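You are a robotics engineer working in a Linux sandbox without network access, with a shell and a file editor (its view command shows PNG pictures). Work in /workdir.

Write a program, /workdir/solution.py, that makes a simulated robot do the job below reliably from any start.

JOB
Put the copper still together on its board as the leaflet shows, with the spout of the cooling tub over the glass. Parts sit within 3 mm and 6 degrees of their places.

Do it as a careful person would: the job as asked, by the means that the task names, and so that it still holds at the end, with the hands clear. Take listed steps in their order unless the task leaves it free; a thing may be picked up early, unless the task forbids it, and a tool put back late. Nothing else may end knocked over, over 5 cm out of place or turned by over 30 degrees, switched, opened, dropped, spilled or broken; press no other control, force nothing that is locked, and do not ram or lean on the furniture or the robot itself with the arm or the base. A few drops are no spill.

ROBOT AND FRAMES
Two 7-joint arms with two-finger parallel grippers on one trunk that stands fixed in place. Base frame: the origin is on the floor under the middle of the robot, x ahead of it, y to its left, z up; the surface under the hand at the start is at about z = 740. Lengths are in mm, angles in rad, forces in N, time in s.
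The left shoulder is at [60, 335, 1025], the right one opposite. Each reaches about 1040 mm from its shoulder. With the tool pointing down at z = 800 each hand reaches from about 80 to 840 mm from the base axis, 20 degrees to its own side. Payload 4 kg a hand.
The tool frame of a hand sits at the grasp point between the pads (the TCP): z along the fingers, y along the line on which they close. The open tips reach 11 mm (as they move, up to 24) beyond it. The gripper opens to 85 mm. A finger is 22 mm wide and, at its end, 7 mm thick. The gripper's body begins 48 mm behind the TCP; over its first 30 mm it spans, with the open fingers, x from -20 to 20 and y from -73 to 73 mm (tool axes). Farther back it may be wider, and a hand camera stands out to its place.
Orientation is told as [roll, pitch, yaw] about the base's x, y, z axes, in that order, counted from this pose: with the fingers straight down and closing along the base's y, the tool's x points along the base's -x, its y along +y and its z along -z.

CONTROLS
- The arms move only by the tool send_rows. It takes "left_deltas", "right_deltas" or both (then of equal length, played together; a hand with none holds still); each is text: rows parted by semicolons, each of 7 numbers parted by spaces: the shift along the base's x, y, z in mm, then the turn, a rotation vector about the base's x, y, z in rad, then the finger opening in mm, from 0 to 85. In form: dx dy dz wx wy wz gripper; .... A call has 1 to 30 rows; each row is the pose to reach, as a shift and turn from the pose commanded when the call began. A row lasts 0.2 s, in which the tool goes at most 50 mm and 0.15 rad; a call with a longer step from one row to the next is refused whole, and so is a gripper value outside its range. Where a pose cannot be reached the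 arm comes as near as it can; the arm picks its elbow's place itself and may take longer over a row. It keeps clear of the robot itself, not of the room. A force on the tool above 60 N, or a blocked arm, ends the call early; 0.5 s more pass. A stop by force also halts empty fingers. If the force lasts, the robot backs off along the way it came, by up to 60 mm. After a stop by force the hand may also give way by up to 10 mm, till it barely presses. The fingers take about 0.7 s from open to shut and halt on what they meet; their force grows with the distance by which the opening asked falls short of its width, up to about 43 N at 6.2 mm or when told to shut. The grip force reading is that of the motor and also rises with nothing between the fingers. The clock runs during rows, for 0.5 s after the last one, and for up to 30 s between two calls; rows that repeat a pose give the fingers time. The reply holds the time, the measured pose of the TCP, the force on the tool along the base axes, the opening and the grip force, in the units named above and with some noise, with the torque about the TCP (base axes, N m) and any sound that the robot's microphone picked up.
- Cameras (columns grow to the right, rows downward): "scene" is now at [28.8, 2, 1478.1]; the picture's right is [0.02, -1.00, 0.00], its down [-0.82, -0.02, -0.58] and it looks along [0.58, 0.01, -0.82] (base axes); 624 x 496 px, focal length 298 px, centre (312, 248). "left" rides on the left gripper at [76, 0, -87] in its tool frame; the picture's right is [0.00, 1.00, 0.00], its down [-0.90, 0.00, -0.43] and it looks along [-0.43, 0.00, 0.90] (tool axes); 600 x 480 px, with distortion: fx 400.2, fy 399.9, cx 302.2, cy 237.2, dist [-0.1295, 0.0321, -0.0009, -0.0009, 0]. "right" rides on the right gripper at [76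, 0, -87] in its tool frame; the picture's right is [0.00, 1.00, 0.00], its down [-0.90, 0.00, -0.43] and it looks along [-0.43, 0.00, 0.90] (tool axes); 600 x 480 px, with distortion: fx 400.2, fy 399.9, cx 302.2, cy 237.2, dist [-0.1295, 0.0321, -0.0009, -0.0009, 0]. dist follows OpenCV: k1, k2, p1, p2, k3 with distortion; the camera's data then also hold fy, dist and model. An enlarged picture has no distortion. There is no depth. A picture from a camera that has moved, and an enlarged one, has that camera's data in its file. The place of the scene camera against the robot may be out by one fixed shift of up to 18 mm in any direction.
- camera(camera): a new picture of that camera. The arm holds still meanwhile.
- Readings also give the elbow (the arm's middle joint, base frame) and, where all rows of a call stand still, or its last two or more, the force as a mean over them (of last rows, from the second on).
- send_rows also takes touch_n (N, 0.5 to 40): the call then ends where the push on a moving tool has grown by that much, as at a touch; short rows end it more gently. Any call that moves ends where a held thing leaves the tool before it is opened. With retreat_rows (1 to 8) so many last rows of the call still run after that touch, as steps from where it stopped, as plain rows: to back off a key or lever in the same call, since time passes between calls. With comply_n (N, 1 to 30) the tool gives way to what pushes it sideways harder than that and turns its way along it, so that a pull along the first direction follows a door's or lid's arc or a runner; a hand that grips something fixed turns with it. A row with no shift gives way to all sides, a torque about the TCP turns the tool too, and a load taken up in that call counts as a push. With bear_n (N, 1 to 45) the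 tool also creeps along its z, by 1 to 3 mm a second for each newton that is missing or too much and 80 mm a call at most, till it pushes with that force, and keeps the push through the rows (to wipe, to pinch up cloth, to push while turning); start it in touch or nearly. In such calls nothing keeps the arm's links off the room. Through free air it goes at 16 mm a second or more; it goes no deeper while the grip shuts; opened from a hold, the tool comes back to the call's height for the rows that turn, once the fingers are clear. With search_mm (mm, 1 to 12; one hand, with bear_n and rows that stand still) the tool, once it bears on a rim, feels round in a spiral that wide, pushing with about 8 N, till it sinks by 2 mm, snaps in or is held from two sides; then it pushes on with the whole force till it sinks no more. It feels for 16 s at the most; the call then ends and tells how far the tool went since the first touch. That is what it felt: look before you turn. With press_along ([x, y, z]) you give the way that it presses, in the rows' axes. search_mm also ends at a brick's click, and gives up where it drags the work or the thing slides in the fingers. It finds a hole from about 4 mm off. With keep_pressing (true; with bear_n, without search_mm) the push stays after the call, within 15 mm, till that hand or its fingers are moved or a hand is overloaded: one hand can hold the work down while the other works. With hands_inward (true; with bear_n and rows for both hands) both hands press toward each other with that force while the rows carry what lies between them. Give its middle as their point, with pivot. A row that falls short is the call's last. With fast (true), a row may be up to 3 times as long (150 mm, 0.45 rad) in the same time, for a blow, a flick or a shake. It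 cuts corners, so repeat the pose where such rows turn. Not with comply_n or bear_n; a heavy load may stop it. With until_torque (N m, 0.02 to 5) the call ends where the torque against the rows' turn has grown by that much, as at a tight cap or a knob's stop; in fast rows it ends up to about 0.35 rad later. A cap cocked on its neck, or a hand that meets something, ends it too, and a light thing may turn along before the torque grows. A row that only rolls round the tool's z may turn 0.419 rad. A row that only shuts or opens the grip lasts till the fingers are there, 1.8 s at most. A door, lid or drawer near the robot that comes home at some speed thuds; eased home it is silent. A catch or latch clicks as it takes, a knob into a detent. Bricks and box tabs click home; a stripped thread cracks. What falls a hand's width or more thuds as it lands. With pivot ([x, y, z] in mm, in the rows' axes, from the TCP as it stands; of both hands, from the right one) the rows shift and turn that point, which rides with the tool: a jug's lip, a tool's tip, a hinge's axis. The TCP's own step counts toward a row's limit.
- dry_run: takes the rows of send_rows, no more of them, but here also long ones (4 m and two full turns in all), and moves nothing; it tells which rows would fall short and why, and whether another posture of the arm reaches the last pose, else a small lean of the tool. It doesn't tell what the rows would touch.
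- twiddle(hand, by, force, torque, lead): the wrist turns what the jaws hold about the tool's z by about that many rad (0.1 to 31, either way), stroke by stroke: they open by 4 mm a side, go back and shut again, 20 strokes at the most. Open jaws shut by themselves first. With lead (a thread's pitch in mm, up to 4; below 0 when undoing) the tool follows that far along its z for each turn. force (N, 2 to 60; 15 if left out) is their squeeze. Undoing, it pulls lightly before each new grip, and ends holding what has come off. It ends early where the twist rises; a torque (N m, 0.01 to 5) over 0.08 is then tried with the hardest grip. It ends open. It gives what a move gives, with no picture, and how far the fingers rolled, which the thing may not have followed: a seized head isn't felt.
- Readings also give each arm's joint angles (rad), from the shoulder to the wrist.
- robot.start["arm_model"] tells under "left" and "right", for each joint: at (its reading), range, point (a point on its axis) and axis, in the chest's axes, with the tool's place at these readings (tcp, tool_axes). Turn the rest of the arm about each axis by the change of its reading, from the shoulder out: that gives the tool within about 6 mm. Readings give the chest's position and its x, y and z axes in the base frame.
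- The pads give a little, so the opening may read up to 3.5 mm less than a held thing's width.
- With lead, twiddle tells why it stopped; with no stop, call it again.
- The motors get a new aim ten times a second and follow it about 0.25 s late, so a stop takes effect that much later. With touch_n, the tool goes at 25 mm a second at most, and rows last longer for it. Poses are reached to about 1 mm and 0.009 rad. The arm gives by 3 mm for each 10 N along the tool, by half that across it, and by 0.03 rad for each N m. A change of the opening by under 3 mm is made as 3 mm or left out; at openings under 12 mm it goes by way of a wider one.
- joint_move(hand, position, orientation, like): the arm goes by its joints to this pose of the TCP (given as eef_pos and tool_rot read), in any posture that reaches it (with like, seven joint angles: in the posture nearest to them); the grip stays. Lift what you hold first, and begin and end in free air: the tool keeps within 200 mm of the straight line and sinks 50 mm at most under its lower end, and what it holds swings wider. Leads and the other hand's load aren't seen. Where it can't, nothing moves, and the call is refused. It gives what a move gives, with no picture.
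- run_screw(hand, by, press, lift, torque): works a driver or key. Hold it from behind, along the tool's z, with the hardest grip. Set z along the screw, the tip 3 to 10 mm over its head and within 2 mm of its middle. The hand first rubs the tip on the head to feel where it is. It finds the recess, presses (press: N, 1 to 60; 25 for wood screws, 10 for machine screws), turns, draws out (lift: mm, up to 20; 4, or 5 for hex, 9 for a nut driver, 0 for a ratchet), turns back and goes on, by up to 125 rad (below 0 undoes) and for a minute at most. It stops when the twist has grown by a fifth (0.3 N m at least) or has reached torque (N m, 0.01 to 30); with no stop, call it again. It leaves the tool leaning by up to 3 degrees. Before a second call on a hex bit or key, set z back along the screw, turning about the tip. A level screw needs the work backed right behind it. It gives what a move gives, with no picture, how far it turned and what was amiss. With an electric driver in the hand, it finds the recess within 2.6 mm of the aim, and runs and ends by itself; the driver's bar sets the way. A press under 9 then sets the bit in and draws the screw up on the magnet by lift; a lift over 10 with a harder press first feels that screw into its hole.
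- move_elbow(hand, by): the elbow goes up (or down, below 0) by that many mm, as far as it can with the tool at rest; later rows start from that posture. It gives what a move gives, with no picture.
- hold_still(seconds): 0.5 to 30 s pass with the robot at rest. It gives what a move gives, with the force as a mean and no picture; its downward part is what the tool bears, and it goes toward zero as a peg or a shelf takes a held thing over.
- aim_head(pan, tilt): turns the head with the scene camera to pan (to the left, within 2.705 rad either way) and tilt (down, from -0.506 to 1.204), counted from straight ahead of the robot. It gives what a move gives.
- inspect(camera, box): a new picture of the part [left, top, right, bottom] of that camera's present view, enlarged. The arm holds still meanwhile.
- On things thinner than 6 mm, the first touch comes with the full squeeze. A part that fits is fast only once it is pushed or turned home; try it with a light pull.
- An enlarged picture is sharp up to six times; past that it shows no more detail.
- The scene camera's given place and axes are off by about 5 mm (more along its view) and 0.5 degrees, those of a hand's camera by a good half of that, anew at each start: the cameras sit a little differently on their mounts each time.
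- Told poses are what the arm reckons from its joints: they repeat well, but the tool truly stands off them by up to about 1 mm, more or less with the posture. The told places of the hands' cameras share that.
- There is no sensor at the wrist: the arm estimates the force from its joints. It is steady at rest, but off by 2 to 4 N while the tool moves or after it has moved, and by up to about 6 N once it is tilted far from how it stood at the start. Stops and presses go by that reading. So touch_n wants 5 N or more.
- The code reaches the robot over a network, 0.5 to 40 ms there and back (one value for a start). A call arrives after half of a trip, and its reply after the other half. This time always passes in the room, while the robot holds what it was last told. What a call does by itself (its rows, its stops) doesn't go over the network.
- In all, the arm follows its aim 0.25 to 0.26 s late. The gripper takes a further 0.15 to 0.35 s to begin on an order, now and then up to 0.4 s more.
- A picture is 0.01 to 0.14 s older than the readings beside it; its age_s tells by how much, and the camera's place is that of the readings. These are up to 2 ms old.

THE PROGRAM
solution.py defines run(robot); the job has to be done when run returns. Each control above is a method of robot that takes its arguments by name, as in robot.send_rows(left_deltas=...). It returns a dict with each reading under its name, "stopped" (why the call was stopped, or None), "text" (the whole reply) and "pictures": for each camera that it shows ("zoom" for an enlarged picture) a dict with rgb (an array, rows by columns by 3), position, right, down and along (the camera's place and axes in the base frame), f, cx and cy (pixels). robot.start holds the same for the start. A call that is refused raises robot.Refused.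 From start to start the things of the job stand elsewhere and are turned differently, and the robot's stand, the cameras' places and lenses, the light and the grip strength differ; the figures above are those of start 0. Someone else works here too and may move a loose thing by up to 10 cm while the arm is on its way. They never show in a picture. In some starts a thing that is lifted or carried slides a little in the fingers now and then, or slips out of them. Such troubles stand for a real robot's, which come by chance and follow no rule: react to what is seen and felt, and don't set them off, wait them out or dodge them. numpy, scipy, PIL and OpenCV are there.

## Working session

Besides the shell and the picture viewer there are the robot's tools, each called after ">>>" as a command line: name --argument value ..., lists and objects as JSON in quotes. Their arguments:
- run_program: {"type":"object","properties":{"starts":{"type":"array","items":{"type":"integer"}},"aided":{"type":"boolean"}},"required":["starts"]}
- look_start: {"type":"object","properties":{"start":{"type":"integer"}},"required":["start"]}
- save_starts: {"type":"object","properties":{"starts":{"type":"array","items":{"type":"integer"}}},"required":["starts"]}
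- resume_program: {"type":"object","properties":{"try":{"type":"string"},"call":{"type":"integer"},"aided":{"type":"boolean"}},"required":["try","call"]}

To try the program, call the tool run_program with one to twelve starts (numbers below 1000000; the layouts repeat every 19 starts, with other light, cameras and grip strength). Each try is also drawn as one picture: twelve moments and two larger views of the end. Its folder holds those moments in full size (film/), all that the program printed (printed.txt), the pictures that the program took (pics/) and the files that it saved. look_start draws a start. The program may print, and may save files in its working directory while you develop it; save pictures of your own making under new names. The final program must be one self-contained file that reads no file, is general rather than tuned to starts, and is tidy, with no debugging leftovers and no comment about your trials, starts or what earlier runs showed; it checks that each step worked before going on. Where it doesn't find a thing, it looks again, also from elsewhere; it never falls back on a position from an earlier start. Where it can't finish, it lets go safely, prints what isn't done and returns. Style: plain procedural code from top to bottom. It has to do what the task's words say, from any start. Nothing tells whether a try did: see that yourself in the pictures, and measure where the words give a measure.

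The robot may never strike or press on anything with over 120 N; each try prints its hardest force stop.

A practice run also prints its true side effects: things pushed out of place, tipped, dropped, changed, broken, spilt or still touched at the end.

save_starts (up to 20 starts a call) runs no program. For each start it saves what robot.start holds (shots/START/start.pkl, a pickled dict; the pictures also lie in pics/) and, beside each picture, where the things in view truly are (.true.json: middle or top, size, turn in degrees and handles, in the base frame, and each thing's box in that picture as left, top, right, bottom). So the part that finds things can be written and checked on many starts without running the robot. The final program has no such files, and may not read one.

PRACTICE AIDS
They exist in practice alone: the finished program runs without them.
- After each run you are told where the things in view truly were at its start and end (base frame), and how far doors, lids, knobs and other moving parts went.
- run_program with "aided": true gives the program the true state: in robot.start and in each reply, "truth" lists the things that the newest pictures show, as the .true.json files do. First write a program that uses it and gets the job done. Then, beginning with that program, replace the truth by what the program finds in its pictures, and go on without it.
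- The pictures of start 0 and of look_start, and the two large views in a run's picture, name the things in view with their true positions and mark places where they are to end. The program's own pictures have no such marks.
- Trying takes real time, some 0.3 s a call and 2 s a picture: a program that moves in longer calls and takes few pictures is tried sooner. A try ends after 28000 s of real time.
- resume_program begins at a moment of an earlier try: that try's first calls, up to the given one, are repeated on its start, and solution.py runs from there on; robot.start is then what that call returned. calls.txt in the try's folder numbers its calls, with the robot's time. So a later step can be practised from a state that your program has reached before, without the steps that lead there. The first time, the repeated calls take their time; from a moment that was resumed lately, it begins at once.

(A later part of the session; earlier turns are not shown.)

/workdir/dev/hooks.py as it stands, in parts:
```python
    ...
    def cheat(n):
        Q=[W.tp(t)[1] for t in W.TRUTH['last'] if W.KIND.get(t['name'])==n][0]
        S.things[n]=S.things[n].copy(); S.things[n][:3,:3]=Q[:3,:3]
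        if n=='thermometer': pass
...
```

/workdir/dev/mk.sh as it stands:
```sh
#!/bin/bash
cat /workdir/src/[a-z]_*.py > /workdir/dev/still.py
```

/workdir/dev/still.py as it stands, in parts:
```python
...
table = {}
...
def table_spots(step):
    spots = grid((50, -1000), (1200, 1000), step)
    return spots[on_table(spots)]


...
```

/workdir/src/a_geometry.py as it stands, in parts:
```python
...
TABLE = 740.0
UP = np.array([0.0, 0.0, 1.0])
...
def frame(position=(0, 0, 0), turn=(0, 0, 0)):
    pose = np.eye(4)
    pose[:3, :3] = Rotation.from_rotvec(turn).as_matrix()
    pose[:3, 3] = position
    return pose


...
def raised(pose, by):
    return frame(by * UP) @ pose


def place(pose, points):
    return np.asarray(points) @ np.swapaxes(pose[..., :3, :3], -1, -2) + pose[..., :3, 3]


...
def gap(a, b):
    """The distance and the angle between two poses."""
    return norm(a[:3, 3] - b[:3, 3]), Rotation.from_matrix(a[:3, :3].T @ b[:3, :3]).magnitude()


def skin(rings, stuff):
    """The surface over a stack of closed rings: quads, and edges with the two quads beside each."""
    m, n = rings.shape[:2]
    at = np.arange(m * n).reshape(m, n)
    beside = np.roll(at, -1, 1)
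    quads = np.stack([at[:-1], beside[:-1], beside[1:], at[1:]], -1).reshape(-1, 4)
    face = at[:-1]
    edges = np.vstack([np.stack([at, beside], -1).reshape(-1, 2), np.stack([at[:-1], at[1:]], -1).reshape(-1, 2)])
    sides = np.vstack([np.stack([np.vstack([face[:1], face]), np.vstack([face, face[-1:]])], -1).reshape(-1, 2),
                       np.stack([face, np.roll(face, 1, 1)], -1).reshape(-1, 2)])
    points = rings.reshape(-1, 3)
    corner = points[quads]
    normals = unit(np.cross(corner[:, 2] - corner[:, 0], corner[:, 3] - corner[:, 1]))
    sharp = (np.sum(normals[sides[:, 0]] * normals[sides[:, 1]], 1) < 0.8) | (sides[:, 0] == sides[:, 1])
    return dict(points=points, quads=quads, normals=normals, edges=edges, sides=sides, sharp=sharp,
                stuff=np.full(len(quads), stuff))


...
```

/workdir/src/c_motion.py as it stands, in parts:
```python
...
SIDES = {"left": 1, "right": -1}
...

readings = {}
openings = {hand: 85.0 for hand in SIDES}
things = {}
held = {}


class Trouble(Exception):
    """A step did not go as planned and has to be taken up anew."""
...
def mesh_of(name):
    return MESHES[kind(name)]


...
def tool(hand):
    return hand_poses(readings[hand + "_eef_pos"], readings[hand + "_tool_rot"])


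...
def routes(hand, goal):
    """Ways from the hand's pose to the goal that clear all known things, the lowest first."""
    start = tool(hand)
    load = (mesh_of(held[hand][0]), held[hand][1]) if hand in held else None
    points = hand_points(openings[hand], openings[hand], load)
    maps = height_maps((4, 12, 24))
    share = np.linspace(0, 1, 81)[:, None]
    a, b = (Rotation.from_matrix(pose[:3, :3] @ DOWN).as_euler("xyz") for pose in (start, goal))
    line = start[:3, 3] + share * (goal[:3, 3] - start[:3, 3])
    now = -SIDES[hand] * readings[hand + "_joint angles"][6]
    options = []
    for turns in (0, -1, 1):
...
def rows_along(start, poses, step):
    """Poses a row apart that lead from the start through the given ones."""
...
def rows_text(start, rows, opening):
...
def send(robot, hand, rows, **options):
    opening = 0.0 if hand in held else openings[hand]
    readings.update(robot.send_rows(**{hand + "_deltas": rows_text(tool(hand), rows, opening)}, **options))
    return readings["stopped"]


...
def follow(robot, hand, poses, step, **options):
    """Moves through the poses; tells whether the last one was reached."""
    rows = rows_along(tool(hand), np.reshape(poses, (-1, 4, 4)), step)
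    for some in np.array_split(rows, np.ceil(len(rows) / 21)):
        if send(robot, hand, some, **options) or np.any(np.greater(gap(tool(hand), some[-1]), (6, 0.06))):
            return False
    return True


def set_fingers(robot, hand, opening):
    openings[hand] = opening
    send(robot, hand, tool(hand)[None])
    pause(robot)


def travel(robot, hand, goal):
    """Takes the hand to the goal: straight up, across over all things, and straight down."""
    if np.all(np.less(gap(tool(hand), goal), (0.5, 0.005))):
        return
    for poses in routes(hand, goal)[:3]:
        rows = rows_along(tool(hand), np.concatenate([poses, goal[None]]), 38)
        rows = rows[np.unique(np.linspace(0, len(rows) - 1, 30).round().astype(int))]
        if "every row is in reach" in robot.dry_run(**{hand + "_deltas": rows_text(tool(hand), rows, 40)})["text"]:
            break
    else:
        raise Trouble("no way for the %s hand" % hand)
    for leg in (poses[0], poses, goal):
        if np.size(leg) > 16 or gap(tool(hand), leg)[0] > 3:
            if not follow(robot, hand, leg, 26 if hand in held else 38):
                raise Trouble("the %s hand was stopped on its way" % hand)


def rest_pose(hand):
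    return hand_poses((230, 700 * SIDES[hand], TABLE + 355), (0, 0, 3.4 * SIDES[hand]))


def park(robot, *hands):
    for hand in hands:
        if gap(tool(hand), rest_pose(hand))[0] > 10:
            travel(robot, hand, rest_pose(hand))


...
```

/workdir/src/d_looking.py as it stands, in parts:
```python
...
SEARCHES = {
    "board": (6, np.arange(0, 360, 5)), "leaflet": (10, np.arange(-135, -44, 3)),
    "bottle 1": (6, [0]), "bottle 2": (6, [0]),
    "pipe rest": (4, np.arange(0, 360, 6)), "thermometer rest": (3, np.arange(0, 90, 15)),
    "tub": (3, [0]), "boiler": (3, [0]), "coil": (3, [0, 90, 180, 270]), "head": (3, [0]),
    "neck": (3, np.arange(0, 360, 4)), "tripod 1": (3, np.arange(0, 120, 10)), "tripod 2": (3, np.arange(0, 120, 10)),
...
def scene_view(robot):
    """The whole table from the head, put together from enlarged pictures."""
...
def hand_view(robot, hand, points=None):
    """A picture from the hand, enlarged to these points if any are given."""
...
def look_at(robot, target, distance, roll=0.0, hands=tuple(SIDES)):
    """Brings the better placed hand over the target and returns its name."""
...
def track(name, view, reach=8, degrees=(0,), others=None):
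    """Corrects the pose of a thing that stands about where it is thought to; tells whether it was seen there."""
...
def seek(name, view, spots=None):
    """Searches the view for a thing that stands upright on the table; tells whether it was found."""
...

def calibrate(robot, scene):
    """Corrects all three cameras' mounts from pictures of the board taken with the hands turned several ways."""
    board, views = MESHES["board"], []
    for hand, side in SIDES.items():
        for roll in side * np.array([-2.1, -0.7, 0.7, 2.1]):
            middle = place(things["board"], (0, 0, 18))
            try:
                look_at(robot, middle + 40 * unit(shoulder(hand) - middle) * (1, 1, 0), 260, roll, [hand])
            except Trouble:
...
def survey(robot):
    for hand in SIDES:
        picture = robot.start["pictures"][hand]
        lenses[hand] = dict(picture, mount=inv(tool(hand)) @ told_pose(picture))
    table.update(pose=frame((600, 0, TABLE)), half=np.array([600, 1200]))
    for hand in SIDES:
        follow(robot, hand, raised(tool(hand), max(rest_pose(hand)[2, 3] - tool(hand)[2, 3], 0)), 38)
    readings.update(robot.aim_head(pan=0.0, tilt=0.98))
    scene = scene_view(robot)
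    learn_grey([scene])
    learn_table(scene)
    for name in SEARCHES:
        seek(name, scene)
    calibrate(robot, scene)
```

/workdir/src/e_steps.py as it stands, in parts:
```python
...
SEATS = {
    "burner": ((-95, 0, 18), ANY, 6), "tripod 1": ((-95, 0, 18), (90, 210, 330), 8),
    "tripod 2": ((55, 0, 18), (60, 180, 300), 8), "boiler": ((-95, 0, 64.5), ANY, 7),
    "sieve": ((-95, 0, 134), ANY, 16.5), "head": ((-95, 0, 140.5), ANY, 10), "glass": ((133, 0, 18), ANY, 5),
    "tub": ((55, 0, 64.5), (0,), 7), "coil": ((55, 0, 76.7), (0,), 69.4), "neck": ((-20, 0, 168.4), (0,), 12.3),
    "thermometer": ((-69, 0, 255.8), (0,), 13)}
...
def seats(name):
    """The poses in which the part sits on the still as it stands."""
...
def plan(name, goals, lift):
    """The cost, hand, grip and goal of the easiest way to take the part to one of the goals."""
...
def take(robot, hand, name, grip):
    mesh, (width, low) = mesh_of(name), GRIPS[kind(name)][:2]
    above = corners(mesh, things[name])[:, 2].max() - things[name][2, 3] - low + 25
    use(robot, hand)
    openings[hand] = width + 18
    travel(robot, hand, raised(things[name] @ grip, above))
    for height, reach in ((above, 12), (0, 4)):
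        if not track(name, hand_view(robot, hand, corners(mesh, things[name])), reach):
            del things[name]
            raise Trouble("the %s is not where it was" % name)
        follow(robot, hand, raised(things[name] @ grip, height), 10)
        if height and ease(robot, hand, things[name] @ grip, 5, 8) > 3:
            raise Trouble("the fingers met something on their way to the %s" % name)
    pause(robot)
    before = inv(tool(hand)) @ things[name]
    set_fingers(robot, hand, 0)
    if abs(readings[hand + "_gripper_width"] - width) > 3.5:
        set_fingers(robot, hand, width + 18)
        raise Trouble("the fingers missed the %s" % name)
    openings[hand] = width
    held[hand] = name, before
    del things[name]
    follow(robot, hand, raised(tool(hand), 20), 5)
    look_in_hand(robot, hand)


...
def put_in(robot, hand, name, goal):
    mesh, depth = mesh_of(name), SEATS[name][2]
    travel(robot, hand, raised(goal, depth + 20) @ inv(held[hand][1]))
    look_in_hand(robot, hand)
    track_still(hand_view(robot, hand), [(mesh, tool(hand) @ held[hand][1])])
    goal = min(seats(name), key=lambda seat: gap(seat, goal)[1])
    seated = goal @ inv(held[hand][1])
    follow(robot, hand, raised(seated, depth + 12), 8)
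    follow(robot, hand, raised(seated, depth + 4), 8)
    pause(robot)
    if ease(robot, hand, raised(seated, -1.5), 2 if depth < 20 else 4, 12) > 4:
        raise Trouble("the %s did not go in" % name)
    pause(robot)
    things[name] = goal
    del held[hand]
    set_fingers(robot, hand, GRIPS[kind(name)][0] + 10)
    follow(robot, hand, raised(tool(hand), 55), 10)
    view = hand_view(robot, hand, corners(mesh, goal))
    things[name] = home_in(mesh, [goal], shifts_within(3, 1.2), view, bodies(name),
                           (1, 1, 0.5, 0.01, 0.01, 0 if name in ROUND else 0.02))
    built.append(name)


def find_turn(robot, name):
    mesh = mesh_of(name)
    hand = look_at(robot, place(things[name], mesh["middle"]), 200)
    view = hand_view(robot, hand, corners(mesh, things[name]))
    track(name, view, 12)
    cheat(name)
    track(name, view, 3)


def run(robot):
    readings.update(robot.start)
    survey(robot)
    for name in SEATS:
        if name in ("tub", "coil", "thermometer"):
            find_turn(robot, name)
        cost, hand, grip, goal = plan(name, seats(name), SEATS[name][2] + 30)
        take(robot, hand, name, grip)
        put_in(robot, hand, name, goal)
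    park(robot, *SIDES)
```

>>> run_program --starts '[38]' --aided true

```text
start 38: the program ran to its end; ended at 244 s after 199 calls; force stops 0; side effects: none; picture: runs/015_start38/film.png
truly, at the start (base frame, mm): still board middle [496.0, 104.0, 753.0], turned -93.0 degrees; spirit burner middle [401.0, 508.0, 758.0], turned 161.0 degrees; iron tripod middle [492.0, 380.0, 767.0], turned -53.0 degrees; iron tripod middle [380.0, -398.0, 767.0], turned 60.0 degrees; copper boiler middle [660.0, 401.0, 783.0], turned -79.0 degrees; brass sieve middle [666.0, 172.0, 759.0], turned -4.0 degrees; onion head middle [686.0, 51.0, 777.0], turned 86.0 degrees; tasting glass middle [473.0, -140.0, 762.0], turned 116.0 degrees; cooling tub middle [733.0, -125.0, 781.0], turned 87.0 degrees; copper coil middle [542.0, -287.0, 792.0], turned -63.0 degrees; swan neck middle [377.0, -2.0, 799.0], turned -89.0 degrees; dial thermometer middle [354.0, 219.0, 754.0], turned 68.0 degrees; pipe rest middle [377.0, -2.0, 768.0], turned -89.0 degrees; thermometer rest middle [380.0, -160.0, 749.0], turned -90.0 degrees; leaflet middle [889.0, 279.0, 873.0], turned -87.0 degrees
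truly, at the end (base frame, mm): still board middle [496.0, 104.0, 753.0], turned -93.0 degrees; iron tripod middle [496.0, 47.0, 785.0], turned -33.0 degrees; iron tripod middle [499.0, 196.0, 785.0], turned -122.0 degrees; copper boiler middle [501.0, 198.0, 847.0], turned -97.0 degrees; brass sieve middle [659.0, 242.0, 759.0], turned -2.0 degrees; onion head middle [686.0, 51.0, 777.0], turned 86.0 degrees; tasting glass middle [473.0, -140.0, 762.0], turned 116.0 degrees; cooling tub middle [733.0, -125.0, 781.0], turned 87.0 degrees; copper coil middle [542.0, -287.0, 792.0], turned -63.0 degrees; swan neck middle [377.0, -2.0, 799.0], turned -89.0 degrees; dial thermometer middle [354.0, 219.0, 754.0], turned 68.0 degrees; leaflet middle [889.0, 279.0, 873.0], turned -87.0 degrees; pipe rest middle [377.0, -2.0, 768.0], turned -89.0 degrees; thermometer rest middle [380.0, -160.0, 749.0], turned -90.0 degrees
Traceback (most recent call last):
  File "/workdir/dev/wrap.py", line 46, in main
    try: (fn or S.run)(p)
         ~~~~~~~~~~~~~^^^
  File "/workdir/dev/still.py", line 1142, in run
    take(robot, hand, name, grip)
    ~~~~^^^^^^^^^^^^^^^^^^^^^^^^^
  File "/workdir/dev/still.py", line 1061, in take
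    raise Trouble("the %s is not where it was" % name)
still.Trouble: the sieve is not where it was
```

```bash
cd /workdir; awk '/PLAN/{p=1} p' runs/015_start38/log.txt | cut -c1-190 | head -48; echo ...;  awk '/PLAN/{p=1} p' runs/015_start38/log.txt | cut -c1-190 | grep -v '^  ' | tail -n +9; grep -A8 'PLAN sieve' runs/015_start38/log.txt | cut -c1-190; tail -1 runs/015_start38/log.txt
```

```text
#54 PLAN burner left cost 0.2 lean -0.15 roll [0.6, 0.6] span [418.0, 502.0]
  #56 r 3 rows [0.0, 0.0, 83.0] -> [469.9, 69.2, 1001.4] [-0.0, -0.0, 2.09] w85.1 F[-0.0, 1.0, -2.0] 
  #57 r 12 rows [-50.7, -425.2, 57.4] -> [419.1, -354.6, 1057.9] [0.0, 0.0, 2.52] w85.1 F[-1.0, 1.0, -1.0] 
  #58 r 11 rows [-189.1, -345.4, 37.1] -> [229.0, -701.0, 1094.8] [-0.0, 0.0, 2.88] w85.1 F[-1.0, 0.0, -1.0] 
  #60 l 8 rows [170.1, -191.6, -127.9] -> [400.4, 509.0, 967.4] [-0.0, -0.15, -1.84] w63.4 F[-0.0, -1.0, -0.0] 
  #61 l 4 rows [0.8, -1.2, -143.1] -> [401.7, 507.2, 825.0] [0.0, -0.15, -1.84] w63.4 F[-0.0, 0.0, 1.0] 
  #62 pause ([401.6, 507.3, 825.0], 63.4, [-0.6, 0.6, 0.6])
#63 track burner left True 0.75 ([400.7, 507.5, 740.0], [0.0, -0.0, -0.3]) ([-0.3, -0.5, 0.0], -161.0)
  #64 l 1 rows [-0.6, 1.2, -0.7] -> [400.9, 507.0, 823.6] [-0.01, -0.15, -1.84] w63.4 F[0.0, -3.0, -2.0] 
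  #65 l 11 rows [0.1, 1.5, -51.3] {'touch_n': 8}-> [400.7, 510.1, 771.9] [0.0, -0.15, -1.84] w63.4 F[-2.0, -0.0, 0.0] 
  #66 pause ([400.9, 510.0, 772.2], 63.4, [-2.4, -0.4, 0.4])
#67 track burner left True 0.69 ([400.8, 507.3, 740.0], [0.0, -0.0, -0.3]) ([-0.2, -0.7, 0.0], -161.0)
  #68 l 1 rows [0.1, -1.7, 0.1] -> [400.5, 507.9, 772.3] [0.0, -0.15, -1.84] w63.4 F[-1.0, -1.0, -1.0] 
  #69 pause ([400.6, 507.9, 772.4], 63.4, [-1.4, -1.2, -0.8])
  #70 l 1 rows [0.0, 0.0, 0.0] -> [400.6, 507.9, 772.5] [0.0, -0.15, -1.84] w45.9 F[-1.0, -1.0, -1.0] 
  #71 pause ([400.6, 507.9, 772.5], 45.9, [-1.5, -1.2, -0.9])
  #72 l 5 rows [0.0, 0.0, 20.0] -> [400.6, 508.4, 791.9] [0.0, -0.15, -1.84] w45.9 F[-1.0, -2.0, -2.0] 
  #73 pause ([400.7, 508.7, 791.8], 45.9, [-0.9, -2.0, -1.2])
#74 inhand burner 0.66 change ([0.1, -0.4, 0.1], [-0.0, 0.0, -0.0]) pose ([400.5, 508.2, 759.3], [0.0, -0.0, -0.3]) ([-0.5, 0.2, 0.3], -161.0)
  #76 l 14 rows [100.6, -310.2, 24.7] -> [501.7, 197.4, 816.3] [0.0, -0.15, -2.68] w45.9 F[-2.0, -1.0, -1.0] 
  #77 pause ([501.4, 197.9, 816.8], 45.9, [-1.9, -0.6, -1.6])
#78 inhand burner 0.65 change ([0.4, -0.3, -0.5], [-0.2, -0.2, -0.0]) pose ([501.3, 197.9, 784.7], [-0.2, -0.4, -48.0]) ([0.3, -0.1, 0.7], -161.0)
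  #79 pause ([501.4, 197.9, 816.7], 45.9, [-2.1, -0.7, -1.8])
#80 still 0.55 change ([-0.6, -0.5, 0.0], [0.0, 0.0, -0.0]) ([-1.0, 0.0, -0.0], -0.0)
  #81 l 2 rows [-0.7, 0.7, -8.6] -> [500.8, 198.2, 807.7] [-0.01, -0.15, -2.69] w45.9 F[-1.0, -1.0, 0.0] 
  #82 l 1 rows [-0.1, 0.4, -7.6] -> [500.3, 198.7, 800.1] [-0.0, -0.15, -2.69] w45.9 F[-2.0, -1.0, 0.0] 
  #83 pause ([500.4, 198.7, 800.6], 45.9, [-2.3, -0.8, 0.3])
  #84 l 7 rows [0.3, -0.1, -12.0] {'touch_n': 12}-> [501.0, 198.3, 790.4] [0.0, -0.15, -2.68] w45.9 F[-3.0, -1.0, 4.0] 
  #85 pause ([501.0, 198.3, 790.4], 45.9, [-2.6, -1.2, 4.1])
  #86 l 1 rows [0.0, 0.0, 0.0] -> [501.0, 198.8, 788.2] [0.0, -0.15, -2.68] w55.4 F[-2.0, -1.0, -0.0] 
  #87 pause ([501.2, 198.7, 788.4], 55.4, [-1.8, -0.9, -0.3])
  #88 l 6 rows [0.0, 0.0, 55.0] -> [501.1, 198.4, 843.9] [0.0, -0.14, -2.68] w55.4 F[0.0, -1.0, 0.0] 
  #89 pause ([500.9, 198.5, 843.4], 55.4, [0.2, -0.6, 0.7])
#90 PLACED burner 0.67 off ([0.3, 0.8, 0.4], [0.1, -0.2, 45.0]) ([0.2, -0.5, 0.4], -161.0)
#90 PLAN tripod 1 right cost 0.6 lean 0.00 roll [-1.2, 0.9] span [373.0, 665.0]
  #92 l 7 rows [0.0, 0.0, 235.8] -> [500.8, 198.8, 1079.9] [0.0, -0.14, -2.68] w55.4 F[-0.0, -1.0, -1.0] 
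  #93 l 16 rows [-270.8, 501.2, 15.1] -> [231.0, 699.0, 1094.8] [0.0, -0.0, -2.88] w55.4 F[-1.0, -1.0, -0.0] 
  #95 r 11 rows [189.9, 310.5, -129.7] -> [419.9, -391.3, 964.9] [0.0, 0.0, 1.83] w26.1 F[1.0, 1.0, -0.0] 
  #96 r 4 rows [-0.0, 1.5, -121.9] -> [419.9, -389.7, 843.2] [0.0, 0.0, 1.84] w26.1 F[-1.0, -1.0, -0.0] 
  #97 pause ([420.1, -389.9, 843.5], 26.1, [-1.0, -1.0, -0.4])
#98 track tripod 1 right True 0.42 ([377.3, -401.2, 740.0], [-0.0, 0.0, 60.1]) ([-0.9, -0.1, 0.0], 0.0)
  #99 r 1 rows [0.8, 0.5, -0.5] -> [421.3, -389.6, 842.5] [-0.01, -0.0, 1.84] w26.1 F[-0.0, 0.0, 1.0] 
  #100 r 9 rows [-0.4, 0.2, -45.0] {'touch_n': 8}-> [420.3, -389.2, 798.1] [0.0, 0.0, 1.84] w26.1 F[-3.0, -1.0, 1.0] 
  #101 pause ([420.4, -389.2, 798.0], 26.1, [-2.7, -0.6, 1.1])
#102 track tripod 1 right True 0.41 ([377.2, -400.7, 740.0], [-0.0, 0.0, 60.1]) ([-1.0, 0.4, 0.0], 0.0)
  #103 r 1 rows [0.4, 0.3, -0.5] -> [420.4, -389.3, 798.1] [0.0, 0.0, 1.84] w26.1 F[-3.0, -1.0, 1.0] 
  #104 pause ([420.4, -389.3, 798.1], 26.1, [-2.7, -0.6, 1.1])
  #105 r 1 rows [0.0, 0.0, 0.0] -> [420.6, -388.7, 798.2] [0.0, -0.0, 1.84] w7.9 F[-1.0, -3.0, 3.0] 
...
#98 track tripod 1 right True 0.42 ([377.3, -401.2, 740.0], [-0.0, 0.0, 60.1]) ([-0.9, -0.1, 0.0], 0.0)
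#102 track tripod 1 right True 0.41 ([377.2, -400.7, 740.0], [-0.0, 0.0, 60.1]) ([-1.0, 0.4, 0.0], 0.0)
#109 inhand tripod 1 0.51 change ([0.4, 0.8, -1.0], [-0.3, 0.8, 0.5]) pose ([376.9, -399.7, 759.8], [-0.1, 0.2, 59.6]) ([-1.3, -0.6, 1.8], -0.0)
#115 inhand tripod 1 0.68 change ([-1.1, -1.2, -0.0], [0.3, 0.0, 0.1]) pose ([499.4, 197.8, 786.4], [-0.2, 0.0, -123.3]) ([0.4, -1.2, 1.4], -0.0)
#117 still 0.64 change ([1.3, -0.2, -0.0], [-0.0, 0.0, -0.0]) ([-1.3, -1.3, -0.0], -0.0)
#127 PLACED tripod 1 0.68 off ([-0.1, 0.1, 0.8], [-0.1, -0.0, -30.0]) ([0.3, -1.3, 0.8], -0.0)
#127 PLAN tripod 2 left cost 0.1 lean -0.00 roll [-1.6, -0.6] span [485.0, 551.0]
#135 track tripod 2 left True 0.57 ([489.5, 384.0, 740.0], [0.0, -0.0, 66.6]) ([-0.4, 1.1, 0.0], 120.0)
#139 track tripod 2 left True 0.57 ([489.8, 384.3, 740.0], [0.0, 0.0, 66.6]) ([-0.1, 1.4, 0.0], 120.0)
#146 inhand tripod 2 0.58 change ([-0.3, -0.2, -0.2], [-0.3, 0.5, 1.9]) pose ([490.4, 385.6, 760.3], [0.1, 0.1, 64.7]) ([0.5, 0.6, 1.3], 120.0)
#151 inhand tripod 2 0.36 change ([0.1, -0.3, -0.4], [0.1, -0.1, -0.1]) pose ([491.8, 47.8, 786.0], [0.0, 0.1, 86.9]) ([-0.2, 0.8, 1.0], 120.0)
#153 still 0.49 change ([-2.1, 1.2, -0.0], [0.0, -0.0, -0.2]) ([0.0, 0.7, -0.0], -0.0)
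#163 PLACED tripod 2 0.52 off ([0.4, -0.2, 0.4], [0.3, 0.2, 179.9]) ([-0.5, 0.5, 0.4], 119.0)
#163 PLAN boiler left cost 0.0 lean 0.00 roll [0.7, 0.8] span [616.0, 495.0]
#167 track boiler left True 0.59 ([659.9, 400.4, 740.0], [-0.0, -0.0, -0.2]) ([-0.1, -0.6, -0.0], 79.0)
#171 track boiler left True 0.57 ([659.8, 400.6, 740.0], [-0.0, -0.0, -0.2]) ([-0.2, -0.4, 0.0], 79.0)
#178 inhand boiler 0.58 change ([-0.2, -0.7, -0.2], [-0.1, 0.0, 0.2]) pose ([659.0, 400.8, 759.8], [-0.0, -0.1, -0.4]) ([-0.0, -0.2, 0.8], 79.0)
#183 inhand boiler 0.55 change ([0.1, 0.1, -0.6], [-0.1, 0.3, -0.0]) pose ([501.9, 199.6, 832.1], [0.1, -0.2, -18.3]) ([-0.1, 0.6, 1.1], 79.0)
#185 still 0.58 change ([1.0, -1.3, 0.0], [0.0, 0.0, -0.1]) ([-1.3, -0.2, -0.0], -1.0)
#195 PLACED boiler 0.58 off ([0.7, 1.3, 0.3], [-0.0, -0.3, 75.0]) ([0.9, -0.2, 0.8], 78.0)
#195 PLAN sieve left cost 0.0 lean 0.00 roll [-0.3, -0.3] span [633.0, 506.0]
#199 track sieve left False 0.00 ([667.3, 170.9, 740.0], [-0.0, -0.0, -0.1]) ([8.3, -71.1, -0.0], 2.0)
Traceback (most recent call last):
still.Trouble: the sieve is not where it was

real 241 s
#195 PLAN sieve left cost 0.0 lean 0.00 roll [-0.3, -0.3] span [633.0, 506.0]
  #197 l 9 rows [165.8, -27.3, -119.3] -> [667.6, 170.6, 827.7] [0.0, 0.0, 2.62] w30.7 F[-0.0, -2.0, -0.0] 
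  #198 pause ([667.2, 171.3, 826.9], 30.7, [-0.1, -0.7, -0.1])
#199 track sieve left False 0.00 ([667.3, 170.9, 740.0], [-0.0, -0.0, -0.1]) ([8.3, -71.1, -0.0], 2.0)
Traceback (most recent call last):
  File "/workdir/dev/wrap.py", line 46, in main
    try: (fn or S.run)(p)
         ~~~~~~~~~~~~~^^^
  File "/workdir/dev/still.py", line 1142, in run
real 241 s
```

```bash
cd /workdir; python - <<'E'
s=open('src/c_motion.py').read()
s=s.replace('''readings = {}
''','''readings = {}
aims = {}
''')
s=s.replace('''things = {}
held = {}
''','''things = {}
held = {}
missing = {}
''')
s=s.replace('''    readings.update(robot.send_rows(**{hand + "_deltas": rows_text(tool(hand), rows, opening)}, **options))
    return readings["stopped"]
''','''    readings.update(robot.send_rows(**{hand + "_deltas": rows_text(aims[hand], rows, opening)}, **options))
    reached = not readings["stopped"] and np.all(np.less(gap(tool(hand), rows[-1]), (5, 0.05)))
    aims[hand] = between(rows[-1], tool(hand), 0.15) if reached else tool(hand)
    if hand in held and readings[hand + "_gripper_width"] < 2:
        name, pose = held.pop(hand)
        missing[name] = place(tool(hand) @ pose, mesh_of(name)["middle"])
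        raise Trouble("the %s slipped out of the fingers" % name)
    return reached
''')
s=s.replace('''    rows = rows_along(tool(hand), np.reshape(poses, (-1, 4, 4)), step)
    for some in np.array_split(rows, np.ceil(len(rows) / 21)):
        if send(robot, hand, some, **options) or np.any(np.greater(gap(tool(hand), some[-1]), (6, 0.06))):
            return False
    return True
''','''    rows = rows_along(aims[hand], np.reshape(poses, (-1, 4, 4)), step)
    return all(send(robot, hand, some, **options) for some in np.array_split(rows, np.ceil(len(rows) / 21)))


def rise(robot, hand, by, step=10):
    return follow(robot, hand, raised(aims[hand], by), step)
''')
s=s.replace("    send(robot, hand, tool(hand)[None])\n","    send(robot, hand, aims[hand][None])\n")
s=s.replace("    start = tool(hand)\n    load","    start = aims[hand]\n    load")
s=s.replace("gap(tool(hand), goal), (0.5, 0.005))","gap(aims[hand], goal), (0.5, 0.005))")
s=s.replace("rows = rows_along(tool(hand), np.concatenate([poses, goal[None]]), 38)","rows = rows_along(aims[hand], np.concatenate([poses, goal[None]]), 38)")
s=s.replace("rows_text(tool(hand), rows, 40)","rows_text(aims[hand], rows, 40)")
s=s.replace("gap(tool(hand), leg)[0] > 3","gap(aims[hand], leg)[0] > 1")
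open('src/c_motion.py','w').write(s)
s=open('src/a_geometry.py').read()
s=s.replace('''def skin(rings''','''def between(a, b, share):
    change = inv(a) @ b
    return a @ frame(share * change[:3, 3], share * Rotation.from_matrix(change[:3, :3]).as_rotvec())


def skin(rings''')
open('src/a_geometry.py','w').write(s)
s=open('src/d_looking.py').read()
s=s.replace('''        follow(robot, hand, raised(tool(hand), max(rest_pose(hand)[2, 3] - tool(hand)[2, 3], 0)), 38)
''','''        aims[hand] = tool(hand)
        rise(robot, hand, max(rest_pose(hand)[2, 3] - tool(hand)[2, 3], 0), 38)
''')
s=s.replace('''def calibrate(robot''','''def find(robot, name):
    """Looks for a missing thing: around the place where it was last, from the head, and then all over the table."""
    step = SEARCHES[name][0]
    last = missing.get(name, table["pose"][:3, 3]) * (1, 1, 0) + TABLE * UP
    for roll in (0, 2):
        hand = look_at(robot, last, 400, roll)
        spots = table_spots(step)
        if seek(name, hand_view(robot, hand), spots[norm(spots - last, axis=1) < 200]):
            return
    if not seek(name, scene_view(robot)):
        raise Trouble("the %s was not found" % name)


def calibrate(robot''')
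open('src/d_looking.py','w').write(s)
s=open('src/e_steps.py').read()
s=s.replace("            del things[name]\n            raise Trouble(\"the %s is not where","            missing[name] = things.pop(name)[:3, 3]\n            raise Trouble(\"the %s is not where")
s=s.replace("follow(robot, hand, raised(tool(hand), 20), 5)","rise(robot, hand, 20, 5)").replace("follow(robot, hand, raised(tool(hand), 55), 10)","rise(robot, hand, 55)")
s=s.replace("    track(name, view, 12)\n    cheat(name)","    if not track(name, view, 12):\n        missing[name] = things.pop(name)[:3, 3]\n        raise Trouble('gone')\n    cheat(name)")
s=s[:s.index("def run(robot):")]+'''def add(robot, name):
    for _ in range(4):
        try:
            if not held:
                if name not in things:
                    find(robot, name)
                if name in ("tub", "coil", "thermometer"):
                    find_turn(robot, name)
                cost, hand, grip, goal = plan(name, seats(name), SEATS[name][2] + 30)
                if np.isinf(cost):
                    raise Trouble("no plan")
                take(robot, hand, name, grip)
            put_in(robot, hand, name, goal)
            return True
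        except Trouble as trouble:
            print(trouble)
            for side in SIDES:
                if gap(tool(side), rest_pose(side))[0] > 10:
                    rise(robot, side, 30)
    return False


def run(robot):
    readings.update(robot.start)
    survey(robot)
    for name in SEATS:
        if not add(robot, name):
            print("not done", name)
            break
    park(robot, *SIDES)
'''
open('src/e_steps.py','w').write(s)
s=open('dev/hooks.py').read()
s+='''    S.print=lambda *a:(log('#%d PRINT'%W.NP[0],*a),print(*a))
'''
open('dev/hooks.py','w').write(s)
E
dev/mk.sh; cd dev; python -c "import still"
```

```text
(no output)
```

>>> run_program --starts '[38,39,40,41,42,43]' --aided true

```text
start 38: the program ran to its end; ended at 497 s after 439 calls; force stops 0; side effects: still neck is still touched; picture: runs/016_start38/film.png
truly, at the start (base frame, mm): still board middle [496.0, 104.0, 753.0], turned -93.0 degrees; spirit burner middle [401.0, 508.0, 758.0], turned 161.0 degrees; iron tripod middle [492.0, 380.0, 767.0], turned -53.0 degrees; iron tripod middle [380.0, -398.0, 767.0], turned 60.0 degrees; copper boiler middle [660.0, 401.0, 783.0], turned -79.0 degrees; brass sieve middle [666.0, 172.0, 759.0], turned -4.0 degrees; onion head middle [686.0, 51.0, 777.0], turned 86.0 degrees; tasting glass middle [473.0, -140.0, 762.0], turned 116.0 degrees; cooling tub middle [733.0, -125.0, 781.0], turned 87.0 degrees; copper coil middle [542.0, -287.0, 792.0], turned -63.0 degrees; swan neck middle [377.0, -2.0, 799.0], turned -89.0 degrees; dial thermometer middle [354.0, 219.0, 754.0], turned 68.0 degrees; pipe rest middle [377.0, -2.0, 768.0], turned -89.0 degrees; thermometer rest middle [380.0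, -160.0, 749.0], turned -90.0 degrees; leaflet middle [889.0, 279.0, 873.0], turned -87.0 degrees
truly, at the end (base frame, mm): still board middle [496.0, 104.0, 753.0], turned -93.0 degrees; iron tripod middle [496.0, 47.0, 785.0], turned -33.0 degrees; iron tripod middle [498.0, 196.0, 785.0], turned -123.0 degrees; copper boiler middle [500.0, 198.0, 847.0], turned -97.0 degrees; brass sieve middle [500.0, 198.0, 892.0], turned -7.0 degrees; onion head middle [499.0, 198.0, 917.0], turned 97.0 degrees; tasting glass middle [490.0, -28.0, 780.0], turned 128.0 degrees; cooling tub middle [492.0, 36.0, 845.0], turned -93.0 degrees; copper coil middle [492.0, 48.0, 868.0], turned -94.0 degrees; swan neck middle [233.0, 702.0, 1061.0], turned 15.0 degrees; dial thermometer middle [354.0, 219.0, 754.0], turned 68.0 degrees
the neck did not go in
the neck did not go in
the neck did not go in
the neck did not go in
not done neck

start 39: the program ran to its end; ended at 127 s after 92 calls; force stops 0; side effects: none; picture: runs/016_start39/film.png
truly, at the start (base frame, mm): still board middle [709.0, 58.0, 753.0], turned 92.0 degrees; spirit burner middle [502.0, 405.0, 758.0], turned 123.0 degrees; iron tripod middle [443.0, 261.0, 767.0], turned 173.0 degrees; iron tripod middle [466.0, -272.0, 767.0], turned 21.0 degrees; copper boiler middle [645.0, 510.0, 783.0], turned -99.0 degrees; brass sieve middle [572.0, 35.0, 759.0], turned -4.0 degrees; onion head middle [559.0, 214.0, 777.0], turned -10.0 degrees; tasting glass middle [765.0, -261.0, 762.0], turned -154.0 degrees; cooling tub middle [649.0, -427.0, 781.0], turned -41.0 degrees; copper coil middle [558.0, -101.0, 792.0], turned 87.0 degrees; swan neck middle [433.0, 57.0, 799.0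], turned -84.0 degrees; dial thermometer middle [367.0, -40.0, 754.0], turned -87.0 degrees; pipe rest middle [433.0, 57.0, 768.0], turned -84.0 degrees; thermometer rest middle [430.0, -110.0, 749.0], turned -90.0 degrees
truly, at the end (base frame, mm): still board middle [709.0, 58.0, 753.0], turned 92.0 degrees; spirit burner middle [712.0, -37.0, 776.0], turned 50.0 degrees; iron tripod middle [443.0, 261.0, 767.0], turned 173.0 degrees; iron tripod middle [466.0, -272.0, 767.0], turned 21.0 degrees; copper boiler middle [645.0, 510.0, 783.0], turned -99.0 degrees; brass sieve middle [572.0, 35.0, 759.0], turned -4.0 degrees; onion head middle [559.0, 214.0, 777.0], turned -10.0 degrees; tasting glass middle [765.0, -261.0, 762.0], turned -154.0 degrees; cooling tub middle [649.0, -427.0, 781.0], turned -41.0 degrees; copper coil middle [558.0, -101.0, 792.0], turned 87.0 degrees; swan neck middle [433.0, 57.0, 799.0], turned -84.0 degrees; dial thermometer middle [367.0, -40.0, 754.0], turned -87.0 degrees; thermometer rest middle [430.0, -110.0, 749.0], turned -90.0 degrees; pipe rest middle [433.0, 57.0, 768.0], turned -84.0 degrees; cider bottle middle [980.0, -370.0, 890.0], turned -133.0 degrees
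no way for the left hand
no way for the left hand
no way for the left hand
no way for the left hand
not done tripod 1
Traceback (most recent call last):
  File "/workdir/dev/wrap.py", line 46, in main
    try: (fn or S.run)(p)
         ~~~~~~~~~~~~~^^^
  File "/workdir/dev/still.py", line 1194, in run
    park(robot, *SIDES)
    ~~~~^^^^^^^^^^^^^^^
  File "/workdir/dev/still.py", line 789, in park
    travel(robot, hand, rest_pose(hand))
    ~~~~~~^^^^^^^^^^^^^^^^^^^^^^^^^^^^^^
  File "/workdir/dev/still.py", line 775, in travel
    raise Trouble("no way for the %s hand" % hand)
still.Trouble: no way for the left hand

start 40: the program ran to its end; ended at 366 s after 317 calls; force stops 0; side effects: none; picture: runs/016_start40/film.png
truly, at the start (base frame, mm): still board middle [398.0, -42.0, 753.0], turned -88.0 degrees; spirit burner middle [253.0, 379.0, 758.0], turned 116.0 degrees; iron tripod middle [332.0, 236.0, 767.0], turned 157.0 degrees; iron tripod middle [290.0, -399.0, 767.0], turned -97.0 degrees; copper boiler middle [470.0, 412.0, 783.0], turned 129.0 degrees; brass sieve middle [254.0, 94.0, 759.0], turned 17.0 degrees; onion head middle [509.0, 238.0, 777.0], turned 14.0 degrees; tasting glass middle [607.0, -363.0, 762.0], turned -131.0 degrees; cooling tub middle [468.0, -327.0, 781.0], turned 11.0 degrees; copper coil middle [603.0, -81.0, 792.0], turned 121.0 degrees; swan neck middle [256.0, -74.0, 799.0], turned -90.0 degrees; dial thermometer middle [393.0, -558.0, 754.0], turned 51.0 degrees; cider bottle middle [830.0, -470.0, 890.0], turned -133.0 degrees; cider bottle middle [800.0, -580.0, 890.0], turned -129.0 degrees; thermometer rest middle [280.0, -210.0, 749.0], turned -90.0 degrees; pipe rest middle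 [256.0, -74.0, 768.0], turned -90.0 degrees
truly, at the end (base frame, mm): still board middle [398.0, -42.0, 753.0], turned -88.0 degrees; iron tripod middle [392.0, 56.0, 785.0], turned 122.0 degrees; iron tripod middle [403.0, -99.0, 785.0], turned -28.0 degrees; copper boiler middle [394.0, 53.0, 847.0], turned 72.0 degrees; brass sieve middle [395.0, 53.0, 892.0], turned 5.0 degrees; onion head middle [570.0, 275.0, 776.0], turned -87.0 degrees; tasting glass middle [607.0, -363.0, 762.0], turned -131.0 degrees; cooling tub middle [468.0, -327.0, 781.0], turned 11.0 degrees; copper coil middle [603.0, -81.0, 792.0], turned 121.0 degrees; swan neck middle [256.0, -74.0, 799.0], turned -90.0 degrees; dial thermometer middle [393.0, -558.0, 754.0], turned 51.0 degrees
the head slipped out of the fingers
the head is not where it was
the head is not where it was
the head is not where it was
not done head

start 41: the program ran to its end; ended at 551 s after 460 calls; force stops 0; side effects: none; picture: runs/016_start41/film.png
truly, at the start (base frame, mm): still board middle [475.0, 2.0, 753.0], turned 96.0 degrees; spirit burner middle [391.0, 480.0, 758.0], turned 160.0 degrees; iron tripod middle [381.0, 310.0, 767.0], turned -6.0 degrees; iron tripod middle [320.0, -289.0, 767.0], turned -175.0 degrees; copper boiler middle [562.0, 412.0, 783.0], turned 88.0 degrees; brass sieve middle [305.0, 182.0, 759.0], turned 9.0 degrees; onion head middle [580.0, 256.0, 777.0], turned 69.0 degrees; tasting glass middle [436.0, -438.0, 762.0], turned 155.0 degrees; cooling tub middle [733.0, -331.0, 781.0], turned 171.0 degrees; copper coil middle [659.0, -166.0, 792.0], turned 100.0 degrees; swan neck middle [339.0, -1.0, 799.0], turned -94.0 degrees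; dial thermometer middle [449.0, -319.0, 754.0], turned 12.0 degrees; thermometer rest middle [330.0, -160.0, 749.0], turned -90.0 degrees; pipe rest middle [339.0, -1.0, 768.0], turned -94.0 degrees; leaflet middle [827.0, 192.0, 873.0], turned -96.0 degrees
truly, at the end (base frame, mm): still board middle [475.0, 2.0, 753.0], turned 96.0 degrees; iron tripod middle [470.0, 53.0, 785.0], turned -84.0 degrees; iron tripod middle [483.0, -93.0, 785.0], turned -174.0 degrees; copper boiler middle [486.0, -92.0, 847.0], turned 34.0 degrees; onion head middle [487.0, -93.0, 917.0], turned 31.0 degrees; tasting glass middle [461.0, 134.0, 780.0], turned -154.0 degrees; cooling tub middle [469.0, 70.0, 845.0], turned 94.0 degrees; copper coil middle [468.0, 55.0, 868.0], turned 96.0 degrees; swan neck middle [477.0, -19.0, 957.0], turned 97.0 degrees; dial thermometer middle [484.0, -69.0, 1009.0], turned 95.0 degrees
the tripod 1 is not where it was

start 42: the program ran to its end; ended at 123 s after 94 calls; force stops 0; side effects: none; picture: runs/016_start42/film.png
truly, at the start (base frame, mm): still board middle [471.0, 8.0, 753.0], turned -88.0 degrees; spirit burner middle [322.0, 420.0, 758.0], turned -154.0 degrees; iron tripod middle [368.0, 283.0, 767.0], turned -20.0 degrees; iron tripod middle [398.0, -284.0, 767.0], turned -162.0 degrees; copper boiler middle [467.0, 425.0, 783.0], turned 88.0 degrees; brass sieve middle [340.0, 168.0, 759.0], turned -160.0 degrees; onion head middle [558.0, 252.0, 777.0], turned -73.0 degrees; tasting glass middle [547.0, -404.0, 762.0], turned -103.0 degrees; cooling tub middle [742.0, -342.0, 781.0], turned 2.0 degrees; copper coil middle [597.0, -238.0, 792.0], turned -65.0 degrees; swan neck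 middle [325.0, -7.0, 799.0], turned -89.0 degrees; dial thermometer middle [620.0, -112.0, 754.0], turned -35.0 degrees; thermometer rest middle [330.0, -160.0, 749.0], turned -90.0 degrees; pipe rest middle [325.0, -7.0, 768.0], turned -89.0 degrees
truly, at the end (base frame, mm): still board middle [471.0, 8.0, 753.0], turned -88.0 degrees; spirit burner middle [469.0, 103.0, 776.0], turned 163.0 degrees; iron tripod middle [368.0, 283.0, 767.0], turned -20.0 degrees; iron tripod middle [398.0, -284.0, 767.0], turned -162.0 degrees; copper boiler middle [467.0, 425.0, 783.0], turned 88.0 degrees; brass sieve middle [340.0, 168.0, 759.0], turned -160.0 degrees; onion head middle [558.0, 252.0, 777.0], turned -73.0 degrees; tasting glass middle [547.0, -404.0, 762.0], turned -103.0 degrees; cooling tub middle [742.0, -342.0, 781.0], turned 2.0 degrees; copper coil middle [597.0, -238.0, 792.0], turned -65.0 degrees; swan neck middle [325.0, -7.0, 799.0], turned -89.0 degrees; dial thermometer middle [620.0, -112.0, 754.0], turned -35.0 degrees
no way for the right hand
no way for the right hand
no way for the right hand
no way for the right hand
not done tripod 1

start 43: the program ran to its end; ended at 135 s after 113 calls; force stops 0; side effects: still burner is still touched; picture: runs/016_start43/film.png
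truly, at the start (base frame, mm): still board middle [472.0, 80.0, 753.0], turned -89.0 degrees; spirit burner middle [329.0, 342.0, 758.0], turned 4.0 degrees; iron tripod middle [297.0, 508.0, 767.0], turned -148.0 degrees; iron tripod middle [422.0, -235.0, 767.0], turned -127.0 degrees; copper boiler middle [603.0, 409.0, 783.0], turned 173.0 degrees; brass sieve middle [350.0, 267.0, 759.0], turned -121.0 degrees; onion head middle [619.0, 188.0, 777.0], turned -54.0 degrees; tasting glass middle [303.0, -184.0, 762.0], turned 153.0 degrees; cooling tub middle [627.0, -328.0, 781.0], turned -147.0 degrees; copper coil middle [620.0, -146.0, 792.0], turned -60.0 degrees; swan neck middle [314.0, 79.0, 799.0], turned -97.0 degrees; dial thermometer middle [590.0, 47.0, 754.0], turned -78.0 degrees; pipe rest middle [314.0, 79.0, 768.0], turned -97.0 degrees; thermometer rest middle [330.0, -60.0, 749.0], turned -90.0 degrees; leaflet middle [826.0, 339.0, 873.0], turned -96.0 degrees; cider bottle middle [850.0, -430.0, 890.0], turned -129.0 degrees
truly, at the end (base frame, mm): still board middle [472.0, 80.0, 753.0], turned -89.0 degrees; spirit burner middle [229.0, -700.0, 1058.0], turned -93.0 degrees; iron tripod middle [297.0, 508.0, 767.0], turned -148.0 degrees; iron tripod middle [422.0, -235.0, 767.0], turned -127.0 degrees; copper boiler middle [603.0, 409.0, 783.0], turned 173.0 degrees; brass sieve middle [350.0, 267.0, 759.0], turned -121.0 degrees; onion head middle [619.0, 188.0, 777.0], turned -54.0 degrees; tasting glass middle [303.0, -184.0, 762.0], turned 153.0 degrees; cooling tub middle [627.0, -328.0, 781.0], turned -147.0 degrees; copper coil middle [620.0, -146.0, 792.0], turned -60.0 degrees; swan neck middle [314.0, 79.0, 799.0],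 turned -97.0 degrees; dial thermometer middle [590.0, 47.0, 754.0], turned -78.0 degrees
the right hand was stopped on its way
the burner did not go in
the burner did not go in
the burner did not go in
not done burner
```

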